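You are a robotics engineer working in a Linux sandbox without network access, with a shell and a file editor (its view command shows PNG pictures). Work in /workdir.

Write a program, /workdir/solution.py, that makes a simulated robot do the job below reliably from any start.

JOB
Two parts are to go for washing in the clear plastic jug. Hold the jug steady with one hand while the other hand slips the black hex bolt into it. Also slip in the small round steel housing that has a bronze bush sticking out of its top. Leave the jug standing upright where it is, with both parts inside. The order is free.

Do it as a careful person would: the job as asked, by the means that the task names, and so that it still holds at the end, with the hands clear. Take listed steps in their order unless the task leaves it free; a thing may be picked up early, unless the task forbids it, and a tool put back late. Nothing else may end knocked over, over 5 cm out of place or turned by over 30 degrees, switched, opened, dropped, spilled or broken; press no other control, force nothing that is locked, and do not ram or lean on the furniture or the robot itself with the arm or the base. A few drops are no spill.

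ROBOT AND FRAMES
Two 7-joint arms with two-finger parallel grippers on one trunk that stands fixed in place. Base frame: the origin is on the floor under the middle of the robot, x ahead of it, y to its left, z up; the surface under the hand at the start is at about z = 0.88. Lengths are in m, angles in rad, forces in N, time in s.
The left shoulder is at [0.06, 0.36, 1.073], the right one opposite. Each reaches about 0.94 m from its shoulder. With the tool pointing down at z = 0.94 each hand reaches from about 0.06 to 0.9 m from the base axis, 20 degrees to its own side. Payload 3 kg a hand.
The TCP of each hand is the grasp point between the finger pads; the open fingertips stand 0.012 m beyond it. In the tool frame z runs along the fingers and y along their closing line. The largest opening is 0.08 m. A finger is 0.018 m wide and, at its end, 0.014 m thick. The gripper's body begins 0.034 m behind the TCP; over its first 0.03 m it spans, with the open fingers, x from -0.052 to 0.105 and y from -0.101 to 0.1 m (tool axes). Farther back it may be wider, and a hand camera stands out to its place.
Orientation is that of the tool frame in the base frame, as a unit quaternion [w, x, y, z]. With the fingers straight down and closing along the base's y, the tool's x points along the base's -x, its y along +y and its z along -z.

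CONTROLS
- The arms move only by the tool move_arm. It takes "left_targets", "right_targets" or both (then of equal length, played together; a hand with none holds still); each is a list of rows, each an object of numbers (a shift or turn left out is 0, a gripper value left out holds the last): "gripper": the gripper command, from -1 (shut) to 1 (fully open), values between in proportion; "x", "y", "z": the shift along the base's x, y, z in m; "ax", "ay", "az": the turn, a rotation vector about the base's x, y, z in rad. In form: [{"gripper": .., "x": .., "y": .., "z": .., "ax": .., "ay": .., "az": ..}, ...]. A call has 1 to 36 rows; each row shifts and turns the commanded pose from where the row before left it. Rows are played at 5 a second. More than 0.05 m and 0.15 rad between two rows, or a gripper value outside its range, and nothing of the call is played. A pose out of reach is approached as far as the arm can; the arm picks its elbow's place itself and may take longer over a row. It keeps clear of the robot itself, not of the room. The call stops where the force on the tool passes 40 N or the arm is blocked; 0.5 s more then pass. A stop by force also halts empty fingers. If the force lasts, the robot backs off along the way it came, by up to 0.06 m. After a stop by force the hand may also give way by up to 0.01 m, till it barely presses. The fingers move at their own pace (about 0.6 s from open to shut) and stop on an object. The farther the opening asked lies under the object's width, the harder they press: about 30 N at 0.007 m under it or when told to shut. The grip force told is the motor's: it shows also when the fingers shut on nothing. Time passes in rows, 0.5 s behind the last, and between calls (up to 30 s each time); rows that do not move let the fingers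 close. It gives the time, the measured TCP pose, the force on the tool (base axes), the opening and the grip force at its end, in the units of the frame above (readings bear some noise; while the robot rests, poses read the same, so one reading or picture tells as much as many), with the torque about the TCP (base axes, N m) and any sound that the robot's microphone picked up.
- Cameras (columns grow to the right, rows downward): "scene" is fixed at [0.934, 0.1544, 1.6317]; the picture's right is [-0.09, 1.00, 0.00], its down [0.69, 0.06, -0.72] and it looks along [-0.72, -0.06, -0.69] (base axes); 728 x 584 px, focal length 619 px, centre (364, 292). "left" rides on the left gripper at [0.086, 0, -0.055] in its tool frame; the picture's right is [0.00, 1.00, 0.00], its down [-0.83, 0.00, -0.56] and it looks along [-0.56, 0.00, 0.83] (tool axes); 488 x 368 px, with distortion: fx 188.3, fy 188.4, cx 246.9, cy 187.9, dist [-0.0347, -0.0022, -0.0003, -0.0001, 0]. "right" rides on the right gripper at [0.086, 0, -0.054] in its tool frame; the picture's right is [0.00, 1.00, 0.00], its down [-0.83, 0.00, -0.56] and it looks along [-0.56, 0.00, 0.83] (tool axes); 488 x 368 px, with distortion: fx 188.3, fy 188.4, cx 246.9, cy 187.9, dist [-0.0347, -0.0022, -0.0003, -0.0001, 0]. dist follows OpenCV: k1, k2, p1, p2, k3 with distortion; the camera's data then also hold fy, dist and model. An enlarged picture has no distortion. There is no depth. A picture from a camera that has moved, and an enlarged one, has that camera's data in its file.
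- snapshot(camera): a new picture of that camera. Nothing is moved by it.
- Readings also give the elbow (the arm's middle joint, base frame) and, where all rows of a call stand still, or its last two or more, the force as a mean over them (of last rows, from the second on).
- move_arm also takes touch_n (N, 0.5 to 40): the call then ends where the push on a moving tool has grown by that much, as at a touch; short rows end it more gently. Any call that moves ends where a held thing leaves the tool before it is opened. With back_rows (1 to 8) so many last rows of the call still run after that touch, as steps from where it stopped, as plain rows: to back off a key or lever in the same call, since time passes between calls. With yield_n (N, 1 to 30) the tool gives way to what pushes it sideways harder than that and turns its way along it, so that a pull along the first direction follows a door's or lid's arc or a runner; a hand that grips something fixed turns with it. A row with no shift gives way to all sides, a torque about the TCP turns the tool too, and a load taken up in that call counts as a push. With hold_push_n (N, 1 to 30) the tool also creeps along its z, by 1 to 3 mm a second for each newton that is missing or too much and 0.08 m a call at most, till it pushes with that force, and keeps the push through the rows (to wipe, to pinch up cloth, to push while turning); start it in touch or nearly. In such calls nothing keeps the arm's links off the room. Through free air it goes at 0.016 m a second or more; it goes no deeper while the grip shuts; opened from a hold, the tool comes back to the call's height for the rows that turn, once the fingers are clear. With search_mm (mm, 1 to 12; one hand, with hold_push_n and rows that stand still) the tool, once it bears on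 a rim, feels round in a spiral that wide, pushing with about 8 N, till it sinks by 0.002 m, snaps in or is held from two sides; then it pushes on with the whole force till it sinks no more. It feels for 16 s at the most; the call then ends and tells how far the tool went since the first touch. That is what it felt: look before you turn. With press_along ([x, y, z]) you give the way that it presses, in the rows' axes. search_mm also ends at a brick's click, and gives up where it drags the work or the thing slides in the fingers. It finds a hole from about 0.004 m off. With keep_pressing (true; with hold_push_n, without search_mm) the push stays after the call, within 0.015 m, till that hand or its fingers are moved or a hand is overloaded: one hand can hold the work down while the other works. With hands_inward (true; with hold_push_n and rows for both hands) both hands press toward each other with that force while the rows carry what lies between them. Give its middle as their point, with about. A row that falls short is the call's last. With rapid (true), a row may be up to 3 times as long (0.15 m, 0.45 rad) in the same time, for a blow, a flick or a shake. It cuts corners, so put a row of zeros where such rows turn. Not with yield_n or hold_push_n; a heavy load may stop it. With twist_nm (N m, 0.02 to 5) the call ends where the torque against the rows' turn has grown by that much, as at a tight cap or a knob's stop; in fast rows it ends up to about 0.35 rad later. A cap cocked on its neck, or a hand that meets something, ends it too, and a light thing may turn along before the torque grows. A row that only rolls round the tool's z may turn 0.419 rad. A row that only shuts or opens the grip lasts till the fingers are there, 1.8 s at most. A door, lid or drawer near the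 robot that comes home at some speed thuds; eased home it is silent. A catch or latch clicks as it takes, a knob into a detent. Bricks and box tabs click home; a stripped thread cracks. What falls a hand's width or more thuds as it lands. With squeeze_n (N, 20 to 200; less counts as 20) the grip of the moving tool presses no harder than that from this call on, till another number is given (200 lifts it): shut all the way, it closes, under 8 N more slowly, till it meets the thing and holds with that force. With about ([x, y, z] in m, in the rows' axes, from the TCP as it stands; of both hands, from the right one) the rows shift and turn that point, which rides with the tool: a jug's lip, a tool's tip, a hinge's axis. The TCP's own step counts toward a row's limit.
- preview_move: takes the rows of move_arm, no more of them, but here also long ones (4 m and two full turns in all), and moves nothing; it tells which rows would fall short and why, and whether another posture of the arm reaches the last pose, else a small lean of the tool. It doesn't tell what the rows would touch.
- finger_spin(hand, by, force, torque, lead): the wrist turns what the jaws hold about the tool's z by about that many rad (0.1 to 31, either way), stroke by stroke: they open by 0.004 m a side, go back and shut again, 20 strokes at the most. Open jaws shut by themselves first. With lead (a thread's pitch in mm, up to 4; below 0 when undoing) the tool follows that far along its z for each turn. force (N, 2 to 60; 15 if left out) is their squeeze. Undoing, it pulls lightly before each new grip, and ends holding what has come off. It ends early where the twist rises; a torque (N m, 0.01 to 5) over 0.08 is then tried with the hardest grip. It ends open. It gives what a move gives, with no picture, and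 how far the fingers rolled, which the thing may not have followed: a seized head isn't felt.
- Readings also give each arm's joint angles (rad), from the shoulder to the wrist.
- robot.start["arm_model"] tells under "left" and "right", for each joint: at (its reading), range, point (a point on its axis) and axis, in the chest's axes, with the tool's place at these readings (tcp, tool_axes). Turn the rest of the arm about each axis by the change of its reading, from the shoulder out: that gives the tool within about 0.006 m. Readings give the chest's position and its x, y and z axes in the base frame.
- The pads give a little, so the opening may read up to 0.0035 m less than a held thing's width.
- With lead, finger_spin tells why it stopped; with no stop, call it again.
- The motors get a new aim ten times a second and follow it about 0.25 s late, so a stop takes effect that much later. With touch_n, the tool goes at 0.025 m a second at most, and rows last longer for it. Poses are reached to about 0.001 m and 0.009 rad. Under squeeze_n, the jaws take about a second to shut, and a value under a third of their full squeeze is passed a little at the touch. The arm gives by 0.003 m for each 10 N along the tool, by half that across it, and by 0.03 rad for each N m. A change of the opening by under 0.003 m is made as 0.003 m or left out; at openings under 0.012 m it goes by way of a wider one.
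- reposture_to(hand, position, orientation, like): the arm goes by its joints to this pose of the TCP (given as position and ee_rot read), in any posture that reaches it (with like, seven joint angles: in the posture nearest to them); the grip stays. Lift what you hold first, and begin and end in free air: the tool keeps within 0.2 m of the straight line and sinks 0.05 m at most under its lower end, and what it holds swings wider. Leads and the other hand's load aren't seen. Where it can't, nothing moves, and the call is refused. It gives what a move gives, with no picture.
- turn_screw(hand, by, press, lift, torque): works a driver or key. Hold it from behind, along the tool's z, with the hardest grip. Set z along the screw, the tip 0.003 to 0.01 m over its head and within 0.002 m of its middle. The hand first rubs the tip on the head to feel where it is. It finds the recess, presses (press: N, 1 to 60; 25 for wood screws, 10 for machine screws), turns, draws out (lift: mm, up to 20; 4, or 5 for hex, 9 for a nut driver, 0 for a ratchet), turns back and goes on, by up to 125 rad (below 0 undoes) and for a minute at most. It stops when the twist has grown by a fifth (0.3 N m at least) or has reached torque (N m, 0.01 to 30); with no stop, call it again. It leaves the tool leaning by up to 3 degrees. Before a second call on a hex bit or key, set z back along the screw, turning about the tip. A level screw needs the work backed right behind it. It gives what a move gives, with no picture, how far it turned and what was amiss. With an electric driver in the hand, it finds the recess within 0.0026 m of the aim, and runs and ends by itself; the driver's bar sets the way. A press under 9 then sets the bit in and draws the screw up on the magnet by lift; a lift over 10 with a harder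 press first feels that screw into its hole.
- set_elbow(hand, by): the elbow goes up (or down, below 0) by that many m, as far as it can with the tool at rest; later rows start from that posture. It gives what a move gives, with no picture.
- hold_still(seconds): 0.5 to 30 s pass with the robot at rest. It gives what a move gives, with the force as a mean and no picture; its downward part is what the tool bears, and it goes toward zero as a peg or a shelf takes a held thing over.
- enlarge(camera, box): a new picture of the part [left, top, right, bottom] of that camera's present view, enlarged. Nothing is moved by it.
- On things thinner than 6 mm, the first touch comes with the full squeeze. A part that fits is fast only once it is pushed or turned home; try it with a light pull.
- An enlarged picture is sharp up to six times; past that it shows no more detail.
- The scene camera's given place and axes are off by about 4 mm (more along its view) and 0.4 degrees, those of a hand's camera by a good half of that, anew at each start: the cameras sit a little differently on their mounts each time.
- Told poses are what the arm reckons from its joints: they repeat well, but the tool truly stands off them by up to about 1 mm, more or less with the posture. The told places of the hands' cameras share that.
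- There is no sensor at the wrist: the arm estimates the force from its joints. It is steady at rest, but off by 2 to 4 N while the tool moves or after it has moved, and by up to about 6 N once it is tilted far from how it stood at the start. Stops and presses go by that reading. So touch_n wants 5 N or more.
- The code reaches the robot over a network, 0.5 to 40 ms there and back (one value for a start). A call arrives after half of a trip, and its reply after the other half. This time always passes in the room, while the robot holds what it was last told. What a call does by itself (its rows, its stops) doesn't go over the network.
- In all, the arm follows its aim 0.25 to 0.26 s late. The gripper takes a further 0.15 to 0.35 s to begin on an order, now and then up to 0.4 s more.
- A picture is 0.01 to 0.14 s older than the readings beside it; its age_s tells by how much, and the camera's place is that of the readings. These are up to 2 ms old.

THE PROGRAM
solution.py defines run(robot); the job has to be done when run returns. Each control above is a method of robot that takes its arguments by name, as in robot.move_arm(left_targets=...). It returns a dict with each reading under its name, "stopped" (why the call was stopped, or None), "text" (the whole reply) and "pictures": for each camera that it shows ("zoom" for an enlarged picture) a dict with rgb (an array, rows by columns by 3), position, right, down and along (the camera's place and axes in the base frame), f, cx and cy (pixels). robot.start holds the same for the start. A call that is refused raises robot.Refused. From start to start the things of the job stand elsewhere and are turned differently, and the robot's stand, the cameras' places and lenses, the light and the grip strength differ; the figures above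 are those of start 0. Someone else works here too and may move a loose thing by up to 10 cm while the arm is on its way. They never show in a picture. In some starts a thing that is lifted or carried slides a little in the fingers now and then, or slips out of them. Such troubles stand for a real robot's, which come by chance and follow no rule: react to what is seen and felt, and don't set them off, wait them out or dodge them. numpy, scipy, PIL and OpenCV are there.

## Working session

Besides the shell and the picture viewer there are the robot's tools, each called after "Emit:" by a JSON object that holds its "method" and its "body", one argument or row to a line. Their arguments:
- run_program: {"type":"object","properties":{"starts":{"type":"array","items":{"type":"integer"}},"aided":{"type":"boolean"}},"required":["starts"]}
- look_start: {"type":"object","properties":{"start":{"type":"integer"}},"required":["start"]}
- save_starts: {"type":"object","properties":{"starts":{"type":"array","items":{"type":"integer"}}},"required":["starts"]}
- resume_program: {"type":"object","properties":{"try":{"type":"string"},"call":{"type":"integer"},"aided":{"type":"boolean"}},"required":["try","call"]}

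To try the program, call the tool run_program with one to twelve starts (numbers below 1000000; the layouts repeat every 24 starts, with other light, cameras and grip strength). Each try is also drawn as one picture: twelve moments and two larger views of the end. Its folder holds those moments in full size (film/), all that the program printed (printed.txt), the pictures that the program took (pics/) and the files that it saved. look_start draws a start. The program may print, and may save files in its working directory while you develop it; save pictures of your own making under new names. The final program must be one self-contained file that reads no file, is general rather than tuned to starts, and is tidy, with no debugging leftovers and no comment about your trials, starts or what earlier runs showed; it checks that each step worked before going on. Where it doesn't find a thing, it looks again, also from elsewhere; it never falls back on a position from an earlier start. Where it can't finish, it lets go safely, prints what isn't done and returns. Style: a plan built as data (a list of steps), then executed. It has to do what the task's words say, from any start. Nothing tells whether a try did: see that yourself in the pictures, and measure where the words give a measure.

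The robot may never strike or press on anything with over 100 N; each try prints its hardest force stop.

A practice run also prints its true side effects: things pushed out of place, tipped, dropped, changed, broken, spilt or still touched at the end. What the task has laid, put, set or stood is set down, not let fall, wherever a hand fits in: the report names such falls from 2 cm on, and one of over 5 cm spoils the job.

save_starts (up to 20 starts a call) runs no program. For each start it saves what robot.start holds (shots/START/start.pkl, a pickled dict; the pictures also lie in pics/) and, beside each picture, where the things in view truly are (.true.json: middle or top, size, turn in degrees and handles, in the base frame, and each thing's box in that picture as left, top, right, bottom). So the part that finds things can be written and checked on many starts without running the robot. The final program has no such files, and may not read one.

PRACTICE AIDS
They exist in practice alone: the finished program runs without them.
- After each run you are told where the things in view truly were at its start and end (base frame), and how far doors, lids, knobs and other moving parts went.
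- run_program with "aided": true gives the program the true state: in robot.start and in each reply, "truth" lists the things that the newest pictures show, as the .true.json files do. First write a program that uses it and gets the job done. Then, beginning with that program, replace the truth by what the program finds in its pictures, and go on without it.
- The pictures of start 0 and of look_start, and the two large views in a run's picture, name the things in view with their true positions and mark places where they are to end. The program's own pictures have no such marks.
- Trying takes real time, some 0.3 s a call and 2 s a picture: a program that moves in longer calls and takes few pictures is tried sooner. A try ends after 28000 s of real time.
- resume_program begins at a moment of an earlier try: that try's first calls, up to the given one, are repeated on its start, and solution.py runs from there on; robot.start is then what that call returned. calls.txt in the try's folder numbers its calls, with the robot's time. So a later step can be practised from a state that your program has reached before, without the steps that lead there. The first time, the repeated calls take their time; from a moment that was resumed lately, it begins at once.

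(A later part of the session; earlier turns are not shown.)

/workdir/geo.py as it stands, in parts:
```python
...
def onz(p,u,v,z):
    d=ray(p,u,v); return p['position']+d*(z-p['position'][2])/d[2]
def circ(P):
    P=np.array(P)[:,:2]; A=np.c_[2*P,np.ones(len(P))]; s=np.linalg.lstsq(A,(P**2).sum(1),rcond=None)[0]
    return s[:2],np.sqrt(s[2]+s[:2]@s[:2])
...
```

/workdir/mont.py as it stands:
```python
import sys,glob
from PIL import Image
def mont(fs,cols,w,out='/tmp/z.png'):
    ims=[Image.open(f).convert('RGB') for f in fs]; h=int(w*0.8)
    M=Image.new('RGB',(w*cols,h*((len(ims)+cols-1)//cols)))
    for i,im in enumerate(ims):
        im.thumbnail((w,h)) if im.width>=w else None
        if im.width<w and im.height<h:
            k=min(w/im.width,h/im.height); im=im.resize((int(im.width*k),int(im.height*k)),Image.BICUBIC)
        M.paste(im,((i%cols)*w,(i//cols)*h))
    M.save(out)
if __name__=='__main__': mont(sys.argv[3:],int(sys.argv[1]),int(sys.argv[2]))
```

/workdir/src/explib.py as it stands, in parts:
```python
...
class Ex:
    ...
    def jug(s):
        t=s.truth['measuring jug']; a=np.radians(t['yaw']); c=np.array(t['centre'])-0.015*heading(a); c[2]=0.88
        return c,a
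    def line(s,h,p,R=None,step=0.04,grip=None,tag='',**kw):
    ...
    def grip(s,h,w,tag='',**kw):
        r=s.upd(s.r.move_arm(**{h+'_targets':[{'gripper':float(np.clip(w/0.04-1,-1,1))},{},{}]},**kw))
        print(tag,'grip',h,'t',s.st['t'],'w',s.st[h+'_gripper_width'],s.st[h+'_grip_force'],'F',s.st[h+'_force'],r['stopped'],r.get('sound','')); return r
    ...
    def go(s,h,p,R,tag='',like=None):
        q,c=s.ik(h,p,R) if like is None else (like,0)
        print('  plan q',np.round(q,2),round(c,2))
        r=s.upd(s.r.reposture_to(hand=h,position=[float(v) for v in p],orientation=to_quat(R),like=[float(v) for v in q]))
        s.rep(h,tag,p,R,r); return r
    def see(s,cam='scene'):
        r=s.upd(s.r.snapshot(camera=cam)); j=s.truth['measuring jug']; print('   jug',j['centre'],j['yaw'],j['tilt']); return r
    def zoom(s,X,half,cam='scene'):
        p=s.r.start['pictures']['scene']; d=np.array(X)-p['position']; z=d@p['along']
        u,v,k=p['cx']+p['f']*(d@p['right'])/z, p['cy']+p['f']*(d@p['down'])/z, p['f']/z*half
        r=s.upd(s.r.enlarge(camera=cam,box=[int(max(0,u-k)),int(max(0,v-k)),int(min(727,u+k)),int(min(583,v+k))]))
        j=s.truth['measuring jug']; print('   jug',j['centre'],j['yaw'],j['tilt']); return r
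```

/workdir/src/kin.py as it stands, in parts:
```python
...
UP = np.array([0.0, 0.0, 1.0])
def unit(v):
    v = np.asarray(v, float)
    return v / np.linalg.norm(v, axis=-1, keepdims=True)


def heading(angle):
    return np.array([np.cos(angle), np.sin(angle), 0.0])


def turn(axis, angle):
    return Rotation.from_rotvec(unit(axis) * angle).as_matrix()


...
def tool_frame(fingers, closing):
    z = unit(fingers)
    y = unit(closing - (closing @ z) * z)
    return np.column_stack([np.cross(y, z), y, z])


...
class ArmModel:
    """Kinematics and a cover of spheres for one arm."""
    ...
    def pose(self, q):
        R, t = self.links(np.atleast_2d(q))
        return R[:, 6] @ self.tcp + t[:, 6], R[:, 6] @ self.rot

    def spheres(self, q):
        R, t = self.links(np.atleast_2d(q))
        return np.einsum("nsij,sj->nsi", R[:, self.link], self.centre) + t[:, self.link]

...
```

View /tmp/z.png

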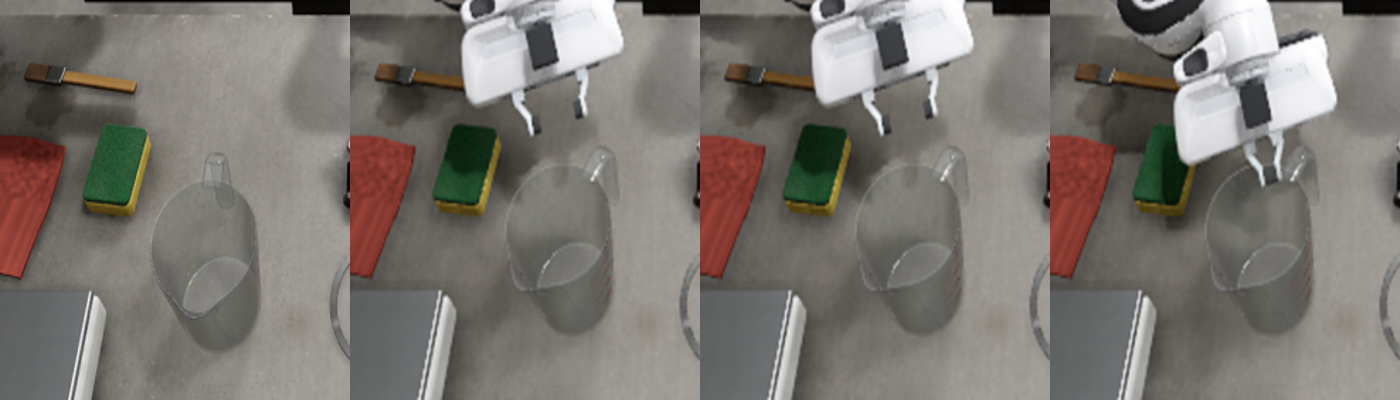

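```bash
cd /workdir; python3 - <<'E'
import sys,pickle,numpy as np
sys.path.insert(0,'src')
from kin import *
st=pickle.load(open('shots/7/start.pkl','rb')); m=ArmModel(st,'right')
q=np.linspace(np.array(st['right_joint angles']),[-1.171,1.152,1.559,2.41,-2.433,0.791,1.503],11)
p,R=m.pose(q); print(np.round(p,3))
E
cat > e2.py <<'E'
def run(robot):
    x=Ex(robot); h='right'; g='left'
    c,a=x.jug()
    def frame(az,th):
        f=-(heading(az)*np.sin(th)+UP*np.cos(th)); 
        R=tool_frame(f,heading(az+np.pi/2))
        if R[2,0]>0: R=R@np.diag([-1,-1,1])
        return R
    R=frame(a+np.radians(25),np.radians(60))
    p=c+heading(a)*0.0955+UP*0.095
    pre=p-R[:,2]*0.06
    x.go(h,pre+UP*0.15,R,'pre'); x.grip(h,0.05); x.line(h,pre,R); x.see('right'); x.line(h,p,R,tag='in'); x.grip(h,0,squeeze_n=20)
    D=tool_frame(-UP,heading(np.pi/2))
    for name in ('bush housing','hex bolt'):
        t=x.truth[name]; P=np.array(t['centre'])
        if name=='bush housing': P[2]=0.9235
        else: P[2]=0.8935; P[0]+=0.002
        x.grip(g,0.05)
        x.line(g,P+UP*0.18,D,tag='over');x.line(g,P+UP*0.08,D,tag='over'); x.see('left')
        x.line(g,P,D,tag='down'); x.grip(g,0,squeeze_n=200); x.see('left')
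        x.line(g,[P[0],P[1],1.12],D,tag='lift'); x.see('left'); print(x.truth[name])
        Ri=turn(UP,np.radians(180-175))@turn([0,1,0],np.radians(5))@D
        Ri=turn(UP,np.radians(-150))@D
        Q=c+UP*0.24
        x.line(g,[P[0],P[1],1.12],Ri,tag='turn')
        x.line(g,Q,Ri,tag='overjug'); x.see('left')
        Q=c+UP*0.118
        print(x.r.preview_move(left_targets=[{'z':-0.122}])['text'])
        x.line(g,Q,Ri,tag='lower',touch_n=6); x.zoom(c+UP*0.1,0.2); x.see('left')
        if np.linalg.norm(x.pose(g)[0][:2]-c[:2])>0.01: return
        r=x.grip(g,0.04); print(r['text'][-30:])
        x.line(g,c+UP*0.26,Ri,tag='up'); x.see('left'); print(x.truth[name])
        x.line(g,[P[0],P[1],1.14],Ri,tag='back'); x.zoom(c+UP*0.05,0.12)
    x.grip(h,0.045); x.line(h,pre,R); x.line(h,pre+UP*0.15,R)
    x.zoom(c+UP*0.05,0.12)
E
cat src/kin.py src/explib.py e2.py > solution.py
```

```text
[[ 0.51  -0.194  1.284]
 [ 0.555 -0.23   1.197]
 [ 0.587 -0.265  1.117]
 [ 0.608 -0.29   1.043]
 [ 0.619 -0.3    0.975]
 [ 0.623 -0.291  0.917]
 [ 0.621 -0.265  0.877]
 [ 0.616 -0.226  0.863]
 [ 0.612 -0.183  0.88 ]
 [ 0.608 -0.149  0.929]
 [ 0.601 -0.133  1.005]]
```

Emit:
{"method": "run_program", "body": {
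  "starts": [4],
  "aided": true
}}

```text
start 4: the program ran to its end; ended at 70 s after 52 calls; force stops 0; side effects: none; picture: runs/006_start4/film.png
truly, at the start (base frame, m): measuring jug middle [0.549, -0.038, 0.952], turned 162.0 degrees; hex bolt middle [0.662, 0.102, 0.888], turned 89.0 degrees; bush housing middle [0.533, 0.294, 0.895], turned -160.0 degrees; left bronze bush middle [0.533, 0.294, 0.913], slid to 0.0 (shut 0.0, open 0.016); lock washer middle [0.617, 0.261, 0.883], turned 147.0 degrees; lock washer middle [0.617, 0.233, 0.883], turned 178.0 degrees; long shaft key middle [0.624, 0.448, 0.893], turned 89.0 degrees; lock washer middle [0.615, 0.203, 0.883], turned -142.0 degrees; lock washer middle [0.614, 0.169, 0.883], turned 75.0 degrees; scouring sponge middle [0.65, -0.225, 0.896]; lock washer middle [0.614, 0.137, 0.883], turned 22.0 degrees; back-up plate middle [0.772, 0.339, 0.887], turned 90.0 degrees
truly, at the end (base frame, m): measuring jug middle [0.549, -0.039, 0.952], turned 161.0 degrees; hex bolt middle [0.53, -0.069, 0.917], turned 11.0 degrees; bush housing middle [0.563, -0.042, 0.899], turned 50.0 degrees; lock washer middle [0.612, 0.107, 0.883], turned -35.0 degrees; lock washer middle [0.614, 0.137, 0.883], turned 22.0 degrees; lock washer middle [0.614, 0.169, 0.883], turned 75.0 degrees; left bronze bush middle [0.563, -0.042, 0.917], slid to 0.0 (shut 0.0, open 0.016); lock washer middle [0.615, 0.203, 0.883], turned -142.0 degrees; lock washer middle [0.617, 0.233, 0.883], turned 178.0 degrees; retaining ring middle [0.796, 0.146, 0.881], turned 90.0 degrees; lock washer middle [0.617, 0.261, 0.883], turned 147.0 degrees; back-up plate middle [0.772, 0.339, 0.887], turned 90.0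 degrees; scouring sponge middle [0.65, -0.225, 0.896]; oil brush middle [0.52, -0.312, 0.884], turned -98.0 degrees; retaining ring middle [0.989, 0.146, 0.881], turned 90.0 degrees; long shaft key middle [0.624, 0.448, 0.893], turned 89.0 degrees
truly, parts that move: left bronze bush slides from 0 (shut) to 16 (open) mm: 0 at the start, 0 to 0 on the way, 0 at the end
-0.072  2.168 -0.021  1.227 -2.461] stop None 
   jug [0.549, -0.039, 0.952] 161.0 0
 grip left t 38.8 w 0.0496 0.1 F [0.9, -1.7, -1.2] None 
over left t 43.5 err [-0.1  0.8  1.4] 0.3 F [0.8, 0.0, 1.1] w 0.0496 0.1 q [ 0.361  0.335  0.047  1.607 -0.016  1.204  0.41 ] stop None 
over left t 44.7 err [-0.5  0.2 -0.5] 0.4 F [1.5, 0.4, 0.6] w 0.0496 0.1 q [ 0.394  0.417  0.01   1.754 -0.007  0.965  0.41 ] stop None 
   jug [0.549, -0.039, 0.952] 161.0 0
down left t 45.6 err [-0.1 -0.5  0.2] 0.3 F [0.7, 1.5, -0.3] w 0.0496 0.1 q [ 0.391  0.538  0.014  1.782 -0.007  0.826  0.408] stop None 
 grip left t 47.6 w 0.011 41.2 F [1.2, 1.9, -0.1] None 
   jug [0.549, -0.039, 0.952] 161.0 0
lift left t 49.3 err [-0.3 -0.5  0.2] 0.1 F [0.3, 0.1, -1.0] w 0.011 41.1 q [ 0.386  0.316  0.023  1.518 -0.005  1.307  0.408] stop None 
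   jug [0.549, -0.039, 0.952] 161.0 0
{'name': 'hex bolt', 'centre': [0.662, 0.102, 1.115], 'size': [0.022, 0.019, 0.052], 'yaw': 90.0, 'tilt': 86, 'foot_top_z': [1.104, 1.127]}
turn left t 54.2 err [ 0.3 -0.6  0.5] 0.3 F [1.7, -0.8, 0.0] w 0.011 41.1 q [ 0.141  0.332  0.312  1.513 -0.099  1.314 -2.15 ] stop None 
overjug left t 55.7 err [-0.2  0.4  0.4] 0.2 F [2.5, 1.1, -1.0] w 0.011 40.6 q [ 0.318  0.293  0.414  1.58  -0.12   1.293 -1.873] stop None 
   jug [0.549, -0.039, 0.952] 161.0 0
every row is in reach
lower left t 61.2 err [-0.2  0.  -0.5] 0.3 F [-0.1, -0.3, -0.2] w 0.011 41.0 q [ 0.319  0.384  0.398  1.775 -0.168  1.016 -1.841] stop None 
   jug [0.549, -0.039, 0.952] 161.0 0
   jug [0.549, -0.039, 0.952] 161.0 0
 grip left t 62.8 w 0.04 0.1 F [-0.3, -0.3, 0.4] None 
0, 1.0, 0.0], [0.0, 0.0, 1.0]]
up left t 64.2 err [-0.4  0.3 -0.7] 0.5 F [1.5, 0.4, -0.3] w 0.04 0.2 q [ 0.311  0.284  0.424  1.545 -0.119  1.33  -1.866] stop None 
   jug [0.549, -0.039, 0.952] 161.0 0
{'name': 'hex bolt', 'centre': [0.53, -0.069, 0.917], 'size': [0.022, 0.019, 0.052], 'yaw': 11.0, 'tilt': 171, 'foot_top_z': [0.889, 0.945]}
back left t 65.7 err [-0.6 -0.5  0.8] 0.1 F [0.7, -1.1, -0.9] w 0.04 0.1 q [ 0.131  0.328  0.332  1.47  -0.108  1.363 -2.15 ] stop None 
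   jug [0.549, -0.039, 0.952] 161.0 0
 grip right t 67.3 w 0.0452 0.2 F [-3.1, 0.1, -2.2] None 
 right t 68.2 err [ 0.1  0.1 -0.4] 0.4 F [0.4, -0.7, -2.4] w 0.0452 0.1 q [-0.564 -0.908  1.492  2.784 -0.119 -0.229  1.216] stop None 
 right t 69.6 err [-0.3  0.6  0.6] 0.2 F [-0.8, 2.0, -3.8] w 0.0452 0.1 q [-0.18  -0.82   0.974  2.677 -0.162  0.136  0.951] stop None 
   jug [0.549, -0.039, 0.952] 161.0 0
```

```bash
cd /workdir; head -c 1800 runs/006_start4/printed.txt | cut -c1-200; ls runs/006_start4/pics/*.png | xargs -n1 basename | tr '\n' ' '; python3 mont.py 4 488 $(ls runs/006_start4/pics/*.png | tail -n +4 | head -16)
```

```text
  plan q [-0.17 -0.81  0.95  2.68 -0.22  0.13  0.99] 2.36
pre right t 2.8 err [ 0.4 -0.   0.5] 0.3 F [-2.0, -1.0, -0.1] w 0.08 0.1 q [-0.176 -0.812  0.96   2.677 -0.208  0.134  0.983] stop None 
 grip right t 4.3 w 0.0499 0.0 F [-2.2, -0.6, -0.2] None 
 right t 5.7 err [-0.7 -0.4 -0.6] 0.3 F [-1.2, 0.3, -0.7] w 0.0499 0.1 q [-0.562 -0.918  1.492  2.786 -0.134 -0.229  1.241] stop None 
   jug [0.549, -0.038, 0.952] 162.0 0
in right t 6.7 err [0.7 0.  0. ] 0.5 F [-1.4, 0.7, -2.4] w 0.0499 0.1 q [-0.86  -0.929  1.669  2.656 -0.145 -0.33   1.246] stop None 
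 grip right t 9.4 w 0.0212 20.0 F [-0.8, 0.8, -2.9] None 
 grip left t 10.9 w 0.0499 0.0 F [0.9, -0.7, 0.3] None 
over left t 12.4 err [ 0.1 -0.1  0.3] 0.0 F [1.4, 0.9, -0.5] w 0.0499 0.0 q [ 0.    -0.236  0.131  2.243  0.033  1.133  0.112] stop None 
over left t 13.6 err [ 0.4 -0.1 -0.5] 0.1 F [1.2, 0.9, 1.0] w 0.0499 0.1 q [ 0.    -0.119  0.136  2.395  0.023  0.866  0.122] stop None 
   jug [0.549, -0.039, 0.953] 162.0 0
down left t 14.5 err [-0.2 -0.4  0.9] 0.1 F [0.1, 0.0, -0.5] w 0.0499 0.1 q [ 0.     0.028  0.138  2.461 -0.005  0.653  0.143] stop None 
 grip left t 16.3 w 0.0235 41.4 F [0.2, 0.5, 0.9] None 
   jug [0.549, -0.039, 0.953] 161.0 0
lift left t 17.8 err [ 0.2  0.1 -1.3] 0.3 F [1.4, -0.2, -4.9] w 0.0235 40.7 q [ 0.003 -0.244  0.124  2.213  0.033  1.175  0.112] stop None 
   jug [0.549, -0.039, 0.953] 161.0 0
{'name': 'bush housing', 'centre': [0.534, 0.294, 1.089], 'size': [0.068, 0.068, 0.03], 'yaw': -160.0, 'tilt': 0, 'foot_top_z': [1.074, 1.105]}
turn left t 22.6 err [-0.3  0.1  0.9] 0.5 F [0.5, 1.5, -4.9] w 0.0235 41.5 q [ 0.271 -0.244 -0.122  2.206 -0.033  1.183 -2.445] stop None 
overjug left t 24.9 err [0.7 0.1 0.2] 0.4 F [1.1, 2.1, -4.9] w 0.0235 41.1 q [ 0.529  0.279  0.168  1.578 -0.044  1.29  
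000_left.png 000_right.png 000_scene.png 005_right.png 012_left.png 016_left.png 018_left.png 022_left.png 026_zoom.png 027_left.png 030_left.png 033_zoom.png 038_left.png 041_left.png 044_left.png 048_left.png 052_zoom.png 053_left.png 056_left.png 058_zoom.png 063_zoom.png 
```

View /tmp/z.png

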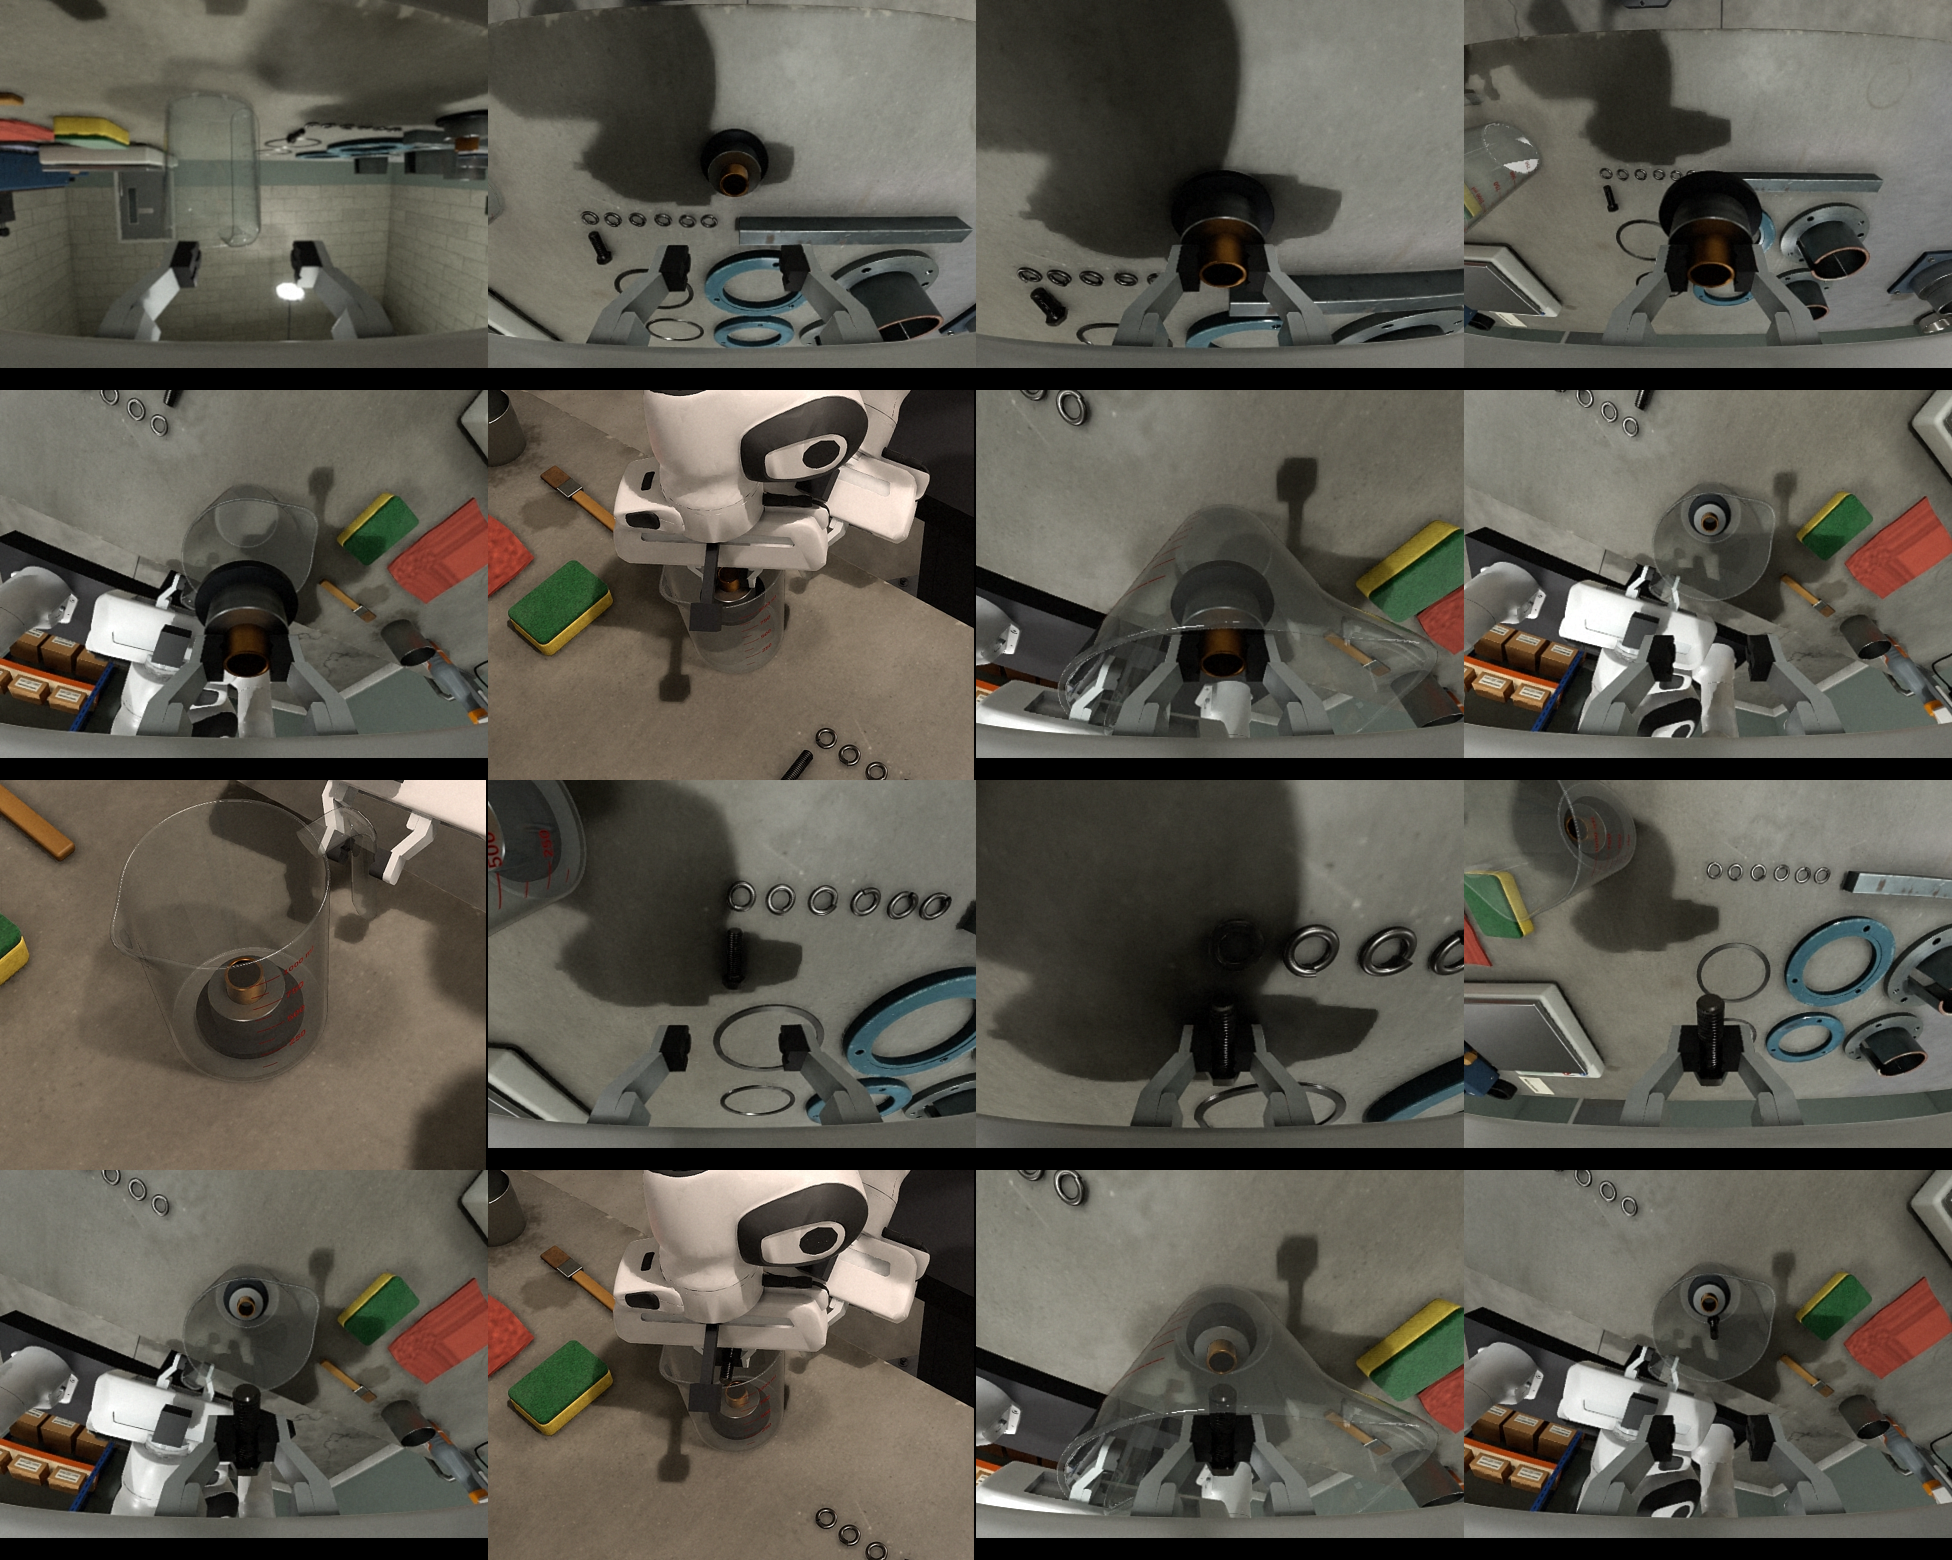

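```bash
cd /workdir; python3 - <<'E'
import json,glob,numpy as np
seen={}
for s in range(40):
    th=[]
    for c in ['scene','left','right']:
        th+=json.load(open(f'shots/{s}/pics/000_{c}.true.json'))['things']
    b=[t for t in th if t['name']=='hex bolt'][0]['centre']; off=np.array([b[0]-0.562,b[1]-0.102,0])
    for t in th:
        if t['name'] in('measuring jug','bush housing','left bronze bush','lock washer'): continue
        seen.setdefault((t['name'],tuple(np.round(np.array(t['centre'])-off,2))),(t.get('size'),t.get('yaw'),t.get('foot_top_z',t.get('top_z'))))
for k,v in sorted(seen.items()): print(k[0],[float(a) for a in k[1]],v)
import pickle,sys
sys.path.insert(0,'.')
from geo import *
st=pickle.load(open('shots/6/start.pkl','rb')); p=st['pictures']['scene']
print('edge',onz(p,300,245,0.88),onz(p,530,540,0.88))
st=pickle.load(open('shots/7/start.pkl','rb')); p=st['pictures']['scene']
print('pole',onz(p,1072-728,135,0.74),'plate',onz(p,815-728,243,0.74),onz(p,1323-728,243,0.74),onz(p,843-728,127,0.74))
E
```

```text
back-up plate [0.67, 0.34, 0.89] ([0.194, 0.194, 0.015], 90.0, [0.88, 0.895])
check scale [0.86, -0.33, 0.91] ([0.25, 0.315, 0.068], 90.0, [0.88, 0.948])
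degreaser spray [0.4, -0.63, 0.99] ([0.099, 0.052, 0.225], 70.0, [0.88, 1.105])
flanged taper bushing [0.68, 0.55, 0.92] ([0.194, 0.194, 0.079], 90.0, [0.88, 0.959])
hex bolt [0.56, 0.1, 0.89] ([0.022, 0.019, 0.052], 89.0, [0.877, 0.9])
long shaft key [0.52, 0.45, 0.89] ([0.296, 0.025, 0.025], 89.0, [0.88, 0.905])
oil brush [0.42, -0.31, 0.88] ([0.175, 0.025, 0.009], -98.0, [0.88, 0.889])
oil pot [0.41, -0.49, 0.92] ([0.072, 0.072, 0.075], 90.0, [0.88, 0.955])
red shop rag [0.58, -0.4, 0.88] (None, None, 0.886)
retaining ring [0.7, 0.15, 0.88] ([0.143, 0.143, 0.003], 90.0, [0.88, 0.883])
scouring sponge [0.55, -0.23, 0.9] (None, None, 0.912)
scouring sponge [0.55, -0.22, 0.9] (None, None, 0.912)
edge [ 0.43314615 -0.3713234   0.88      ] [0.42401411 0.31419941 0.88      ]
pole [-0.18926729 -0.00103052  0.74      ] plate [ 0.14728088 -0.49689866  0.74      ] [0.14648662 0.49592149 0.74      ] [-0.21800013 -0.52556812  0.74      ]
```

```bash
cd /workdir; python3 - <<'E'
import pickle,numpy as np,cv2
from geo import *
outs=[]
for d,yaw,c in (('003_start16',-7,(0.641,-0.0634)),('003_start12',-179,None)):
    o,th=pickle.load(open(f'runs/{d}/zooms.pkl','rb')); p=o['measuring jug']
    if c is None:
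        c,r=circ([onz(p,u,v-584,1.025) for u,v in [(325,663),(230,690),(400,685),(456,765),(420,850),(320,898),(260,895)]]); print(c,r)
    a=np.radians(yaw); e=np.array([np.cos(a),np.sin(a),0]); n=np.array([-e[1],e[0],0])
    s=0.00025
    gx,gy=np.meshgrid(np.arange(-0.08,0.11,s),np.arange(0.07,-0.07,-s))
    X=np.r_[c,1.025]+gx[...,None]*e+gy[...,None]*n-p['position']; z=X@p['along']
    im=cv2.remap(p['rgb'],(p['cx']+p['f']*(X@p['right'])/z).astype('f'),(p['cy']+p['f']*(X@p['down'])/z).astype('f'),cv2.INTER_CUBIC)
    im=np.clip((im.astype(float)-40)*2,0,255).astype('u1')
    for ph in np.radians(np.arange(120,241,5)):
        dl=abs(ph-np.pi); r=0.0594+0.012*np.exp(-(dl/0.27)**2)
        cv2.circle(im,(int((r*np.cos(ph)+0.08)/s),int((0.07-r*np.sin(ph))/s)),2,(255,0,0),-1)
    outs.append(im[:,:,::-1])
cv2.imwrite('/tmp/z.png',np.hstack(outs))
E
```

```text
[ 0.75758611 -0.16915561] 0.059184801822213466
```

View /tmp/z.png

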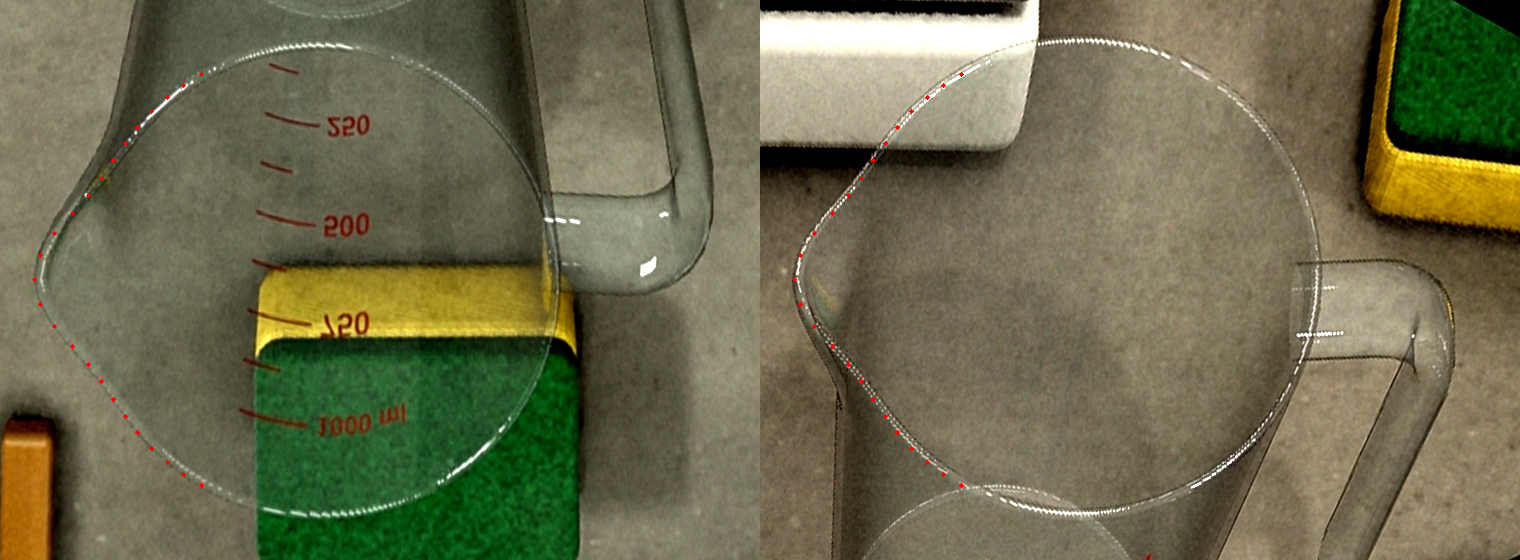

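```bash
cd /workdir; cat > e3.py <<'E'
def run(robot):
    x=Ex(robot); h='right'; g='left'
    def clear():
        a=x.m[h].spheres(x.q(h))[0]; b=x.m[g].spheres(x.q(g))[0]
        d=np.linalg.norm(a[:,None]-b[None],axis=2)-x.m[h].radius[:,None]-x.m[g].radius[None]
        i,j=np.unravel_index(d.argmin(),d.shape); return round(d.min(),4),i,j
    for k,(th,sh,sg) in enumerate([(0,1,1),(40,1,1),(40,1,-1)]):
        t=np.radians(th)
        Rr=tool_frame(np.array([0,np.sin(t),-np.cos(t)]),np.array([-sh,0,0.]))
        Rl=tool_frame(np.array([0,-np.sin(t),-np.cos(t)]),np.array([sg,0,0.]))
        print('x axes',Rr[:,0].round(2),Rl[:,0].round(2))
        x.line(h,[0.55,-0.25,1.2],Rr); x.line(g,[0.55,0.25,1.2],Rl); x.line(h,[0.55,-0.05,1.15],Rr); x.line(g,[0.55+0.06*(k>0),0.25,1.15],Rl)
        r=robot.preview_move(left_targets=[{'y':-0.01}]*30); print({a:b for a,b in r.items() if a!='truth'})
        r=x.line(g,[0.55+0.06*(k>0),-0.05,1.15],Rl,step=0.01,tag='close'); print(clear(), x.pose(g)[0], r['text'][:200])
        x.zoom([0.55,0,1.2],0.16)
        x.line(g,[0.55,0.25,1.2],Rl)
    x.line(g,[0.5,0.35,1.25],tool_frame(-UP,heading(np.pi/2)))
    c,a=x.jug()
    for k,(az,psi,ov) in enumerate([(-50,55,0.011),(-50,62,0.008)]):
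        e=heading(np.radians(az)); lean=heading(np.radians(az-90)); psi=np.radians(psi)
        n=unit(e-0.06*UP); u=np.cross(n,lean); u*=np.sign(u[2])
        R=tool_frame(-(lean*np.sin(psi)+u*np.cos(psi)),n)
        if R[2,0]>0: R=R@np.diag([-1,-1,1])
        p=c+e*0.0585+UP*(0.145+0.012*np.cos(psi)+0.009*np.sin(psi)-ov)
        x.line(h,p+UP*0.1,R,tag='pre'); x.grip(h,0.025); x.line(h,p+UP*0.02,R); x.line(h,p,R,touch_n=6,tag='in'); x.zoom(p,0.12)
        x.grip(h,0,squeeze_n=20); x.zoom(p,0.12)
        x.line(h,p+np.array([0.01,0.01,0]),R,step=0.005); x.see(); x.line(h,p,R,step=0.005); x.see()
        x.grip(h,0.025); x.line(h,p+UP*0.1,R); x.see()
E
cat src/kin.py src/explib.py e3.py > solution.py
```

```text
(no output)
```

Emit:
{"method": "run_program", "body": {
  "starts": [22],
  "aided": true
}}

```text
start 22: the program ran to its end; ended at 81 s after 53 calls; force stops 0; side effects: none; picture: runs/007_start22/film.png
truly, at the start (base frame, m): measuring jug middle [0.523, -0.118, 0.952], turned 6.0 degrees; hex bolt middle [0.612, 0.002, 0.888], turned 89.0 degrees; bush housing middle [0.454, 0.089, 0.895], turned 37.0 degrees; left bronze bush middle [0.454, 0.089, 0.913], slid to 0.0 (shut 0.0, open 0.016); lock washer middle [0.567, 0.162, 0.883], turned 147.0 degrees; long shaft key middle [0.574, 0.348, 0.893], turned 89.0 degrees; scouring sponge middle [0.6, -0.325, 0.896]; lock washer middle [0.567, 0.134, 0.883], turned 178.0 degrees; lock washer middle [0.565, 0.103, 0.883], turned -142.0 degrees; lock washer middle [0.564, 0.069, 0.883], turned 75.0 degrees; back-up plate middle [0.722, 0.239, 0.887], turned 90.0 degrees; lock washer middle [0.564, 0.037, 0.883], turned 22.0 degrees; lock washer middle [0.562, 0.008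, 0.883], turned -35.0 degrees; oil brush middle [0.47, -0.412, 0.884], turned -98.0 degrees
truly, at the end (base frame, m): measuring jug middle [0.525, -0.118, 0.952], turned 6.0 degrees; hex bolt middle [0.612, 0.002, 0.888], turned 89.0 degrees; bush housing middle [0.454, 0.089, 0.895], turned 37.0 degrees; scouring sponge middle [0.6, -0.325, 0.896]; lock washer middle [0.562, 0.008, 0.883], turned -35.0 degrees; lock washer middle [0.564, 0.037, 0.883], turned 22.0 degrees; lock washer middle [0.567, 0.162, 0.883], turned 147.0 degrees; long shaft key middle [0.574, 0.348, 0.893], turned 89.0 degrees; lock washer middle [0.567, 0.134, 0.883], turned 178.0 degrees; left bronze bush middle [0.454, 0.089, 0.913], slid to 0.0 (shut 0.0, open 0.016); lock washer middle [0.565, 0.103, 0.883], turned -142.0 degrees; lock washer middle [0.564, 0.069, 0.883], turned 75.0 degrees; back-up plate middle [0.722, 0.239, 0.887], turned 90.0 degrees; oil brush middle [0.47, -0.412, 0.884], turned -98.0 degrees; retaining ring middle [0.746, 0.046, 0.881], turned 90.0 degrees; flanged taper bushing middle [0.728, 0.45, 0.919], turned 90.0 degrees
truly, parts that move: left bronze bush slides from 0 (shut) to 16 (open) mm: 0 at the start, 0 to 0 on the way, 0 at the end
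5 -3.644] stop None 
 left t 55.7 err [  53.3 -119.9  -52.7] 97.3 F [-0.1, 0.2, 0.4] w 0.0799 0.0 q [ 2.028 -1.721 -0.951  2.039 -1.021  1.595 -3.644] stop None 
pre right t 58.6 err [-0.6  0.7  0.3] 0.3 F [0.3, 1.6, -0.9] w 0.0799 0.1 q [ 0.328 -0.34   0.112  2.506  1.475  0.278 -1.546] stop None 
 grip right t 60.5 w 0.0252 0.1 F [0.2, 1.6, -0.9] None 
 right t 61.6 err [0.3 0.2 0.3] 0.4 F [-0.8, 0.3, 0.3] w 0.0252 0.1 q [ 0.328 -0.187  0.106  2.487  1.951  0.279 -2.053] stop None 
in right t 62.9 err [-0.3 -0.1 -0.6] 0.3 F [-0.7, 0.9, -0.4] w 0.0252 0.0 q [ 0.314 -0.148  0.108  2.487  2.032  0.307 -2.155] stop None 
   jug [0.523, -0.118, 0.952] 6.0 0
 grip right t 64.6 w 0.0033 23.0 F [-0.3, 0.9, -1.6] None 
   jug [0.523, -0.119, 0.953] 5.0 0
 right t 65.8 err [-0.3  0.3 -0.4] 0.2 F [-1.8, -1.1, -1.0] w 0.0033 22.7 q [ 0.318 -0.108  0.122  2.44   2.059  0.284 -2.168] stop None 
   jug [0.534, -0.108, 0.953] 5.0 0
 right t 66.9 err [ 0.7 -0.1 -0.3] 0.4 F [-0.5, 0.1, -0.6] w 0.0033 22.4 q [ 0.312 -0.145  0.112  2.482  2.026  0.297 -2.14 ] stop None 
   jug [0.525, -0.119, 0.953] 5.0 0
 grip right t 68.4 w 0.0252 0.0 F [-0.7, 0.0, -0.6] None 
 right t 69.7 err [-0.8  0.2  0.4] 0.4 F [-0.4, -0.3, -1.6] w 0.0252 0.1 q [ 0.33  -0.342  0.108  2.508  1.473  0.279 -1.548] stop None 
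   jug [0.525, -0.119, 0.952] 5.0 0
pre right t 70.4 err [ 0.4 -0.5 -0.1] 0.2 F [-1.3, 1.2, 0.0] w 0.0252 0.0 q [ 0.354 -0.339  0.077  2.487  1.841  0.286 -1.906] stop None 
 grip right t 71.5 w 0.0252 0.0 F [-1.3, 1.2, 0.2] None 
 right t 72.4 err [0.3 0.6 0.1] 0.4 F [-1.0, 1.1, -0.3] w 0.0252 0.0 q [ 0.288 -0.199  0.106  2.503  2.197  0.384 -2.306] stop None 
in right t 73.7 err [-0.1  0.2  0.1] 0.3 F [0.2, 1.3, -0.3] w 0.0252 0.0 q [ 0.274 -0.162  0.11   2.51   2.257  0.412 -2.381] stop None 
   jug [0.525, -0.119, 0.952] 5.0 0
 grip right t 75.8 w 0.003 22.7 F [-0.9, 0.5, 0.2] None 
   jug [0.524, -0.119, 0.953] 6.0 0
 right t 76.9 err [ 0.3 -0.  -0.3] 0.5 F [-2.2, -1.1, -1.1] w 0.003 22.9 q [ 0.278 -0.122  0.117  2.466  2.248  0.403 -2.372] stop None 
   jug [0.533, -0.109, 0.953] 7.0 0
 right t 78.1 err [0.3 0.3 0. ] 0.4 F [1.0, 1.5, -1.1] w 0.003 22.7 q [ 0.269 -0.161  0.112  2.51   2.265  0.414 -2.391] stop None 
   jug [0.524, -0.118, 0.953] 6.0 0
 grip right t 79.6 w 0.0248 0.2 F [0.8, 0.9, -1.6] None 
 right t 80.7 err [-0.8 -0.  -0.1] 0.4 F [0.0, -0.1, -2.1] w 0.0248 0.0 q [ 0.335 -0.344  0.094  2.492  1.822  0.3   -1.89 ] stop None 
   jug [0.525, -0.118, 0.952] 6.0 0
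```

```bash
cd /workdir; grep -E "^\{|^close|^\(|^x axes" runs/007_start22/printed.txt | cut -c1-600;  python3 mont.py 3 560 $(ls runs/007_start22/pics/*zoom.png | sed -n '1,3p;4,5p;7p')
```

```text
x axes [-0. -1. -0.] [ 0.  1. -0.]
{'stopped': None, 'text': 'left hand would fall short: row 22, 23, 24, 25, 26, 27, 28, 29, 30 (row 22: the arm would meet the other arm; short by 0.01 m and 0.0 rad; no clear posture reaches the last pose from here)', 'left hand would fall short': 'row 22, 23, 24, 25, 26, 27, 28, 29, 30 (row 22: the arm would meet the other arm; short by 0.01 m and 0.0 rad; no clear posture reaches the last pose from here)', 'pictures': {}}
close left t 16.8 err [ 0.8 98.7 -0.7] 0.8 F [0.2, 8.1, -0.1] w 0.0799 0.1 q [ 2.388 -0.642 -1.487  1.765 -0.642  1.452 -0.569] stop None 
(np.float64(-0.0164), np.int64(48), np.int64(48)) [0.5508 0.0487 1.1493] t: 16.8
x axes [-0.   -0.77 -0.64] [ 0.    0.77 -0.64]
{'stopped': None, 'text': 'every row is in reach', 'every row is in reach': '', 'pictures': {}}
close left t 32.7 err [ 0.8 -0.7  0.4] 0.3 F [-0.5, 0.1, 0.3] w 0.0799 0.2 q [ 2.513 -1.059 -1.51   1.74  -0.705  0.922 -0.572] stop None 
(np.float64(0.0031), np.int64(48), np.int64(30)) [ 0.6108 -0.0507  1.1504] t: 32.7
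x axes [-0.   -0.77 -0.64] [ 0.   -0.77  0.64]
{'stopped': None, 'text': 'every row is in reach', 'every row is in reach': '', 'pictures': {}}
close left t 52.8 err [-2.3 -0.4 -0.7] 0.1 F [0.5, -0.4, -0.2] w 0.0799 0.0 q [ 2.58  -1.415 -1.292  1.71  -1.115  1.173 -3.536] stop None 
(np.float64(-0.0051), np.int64(27), np.int64(49)) [ 0.6077 -0.0504  1.1493] t: 52.8
```

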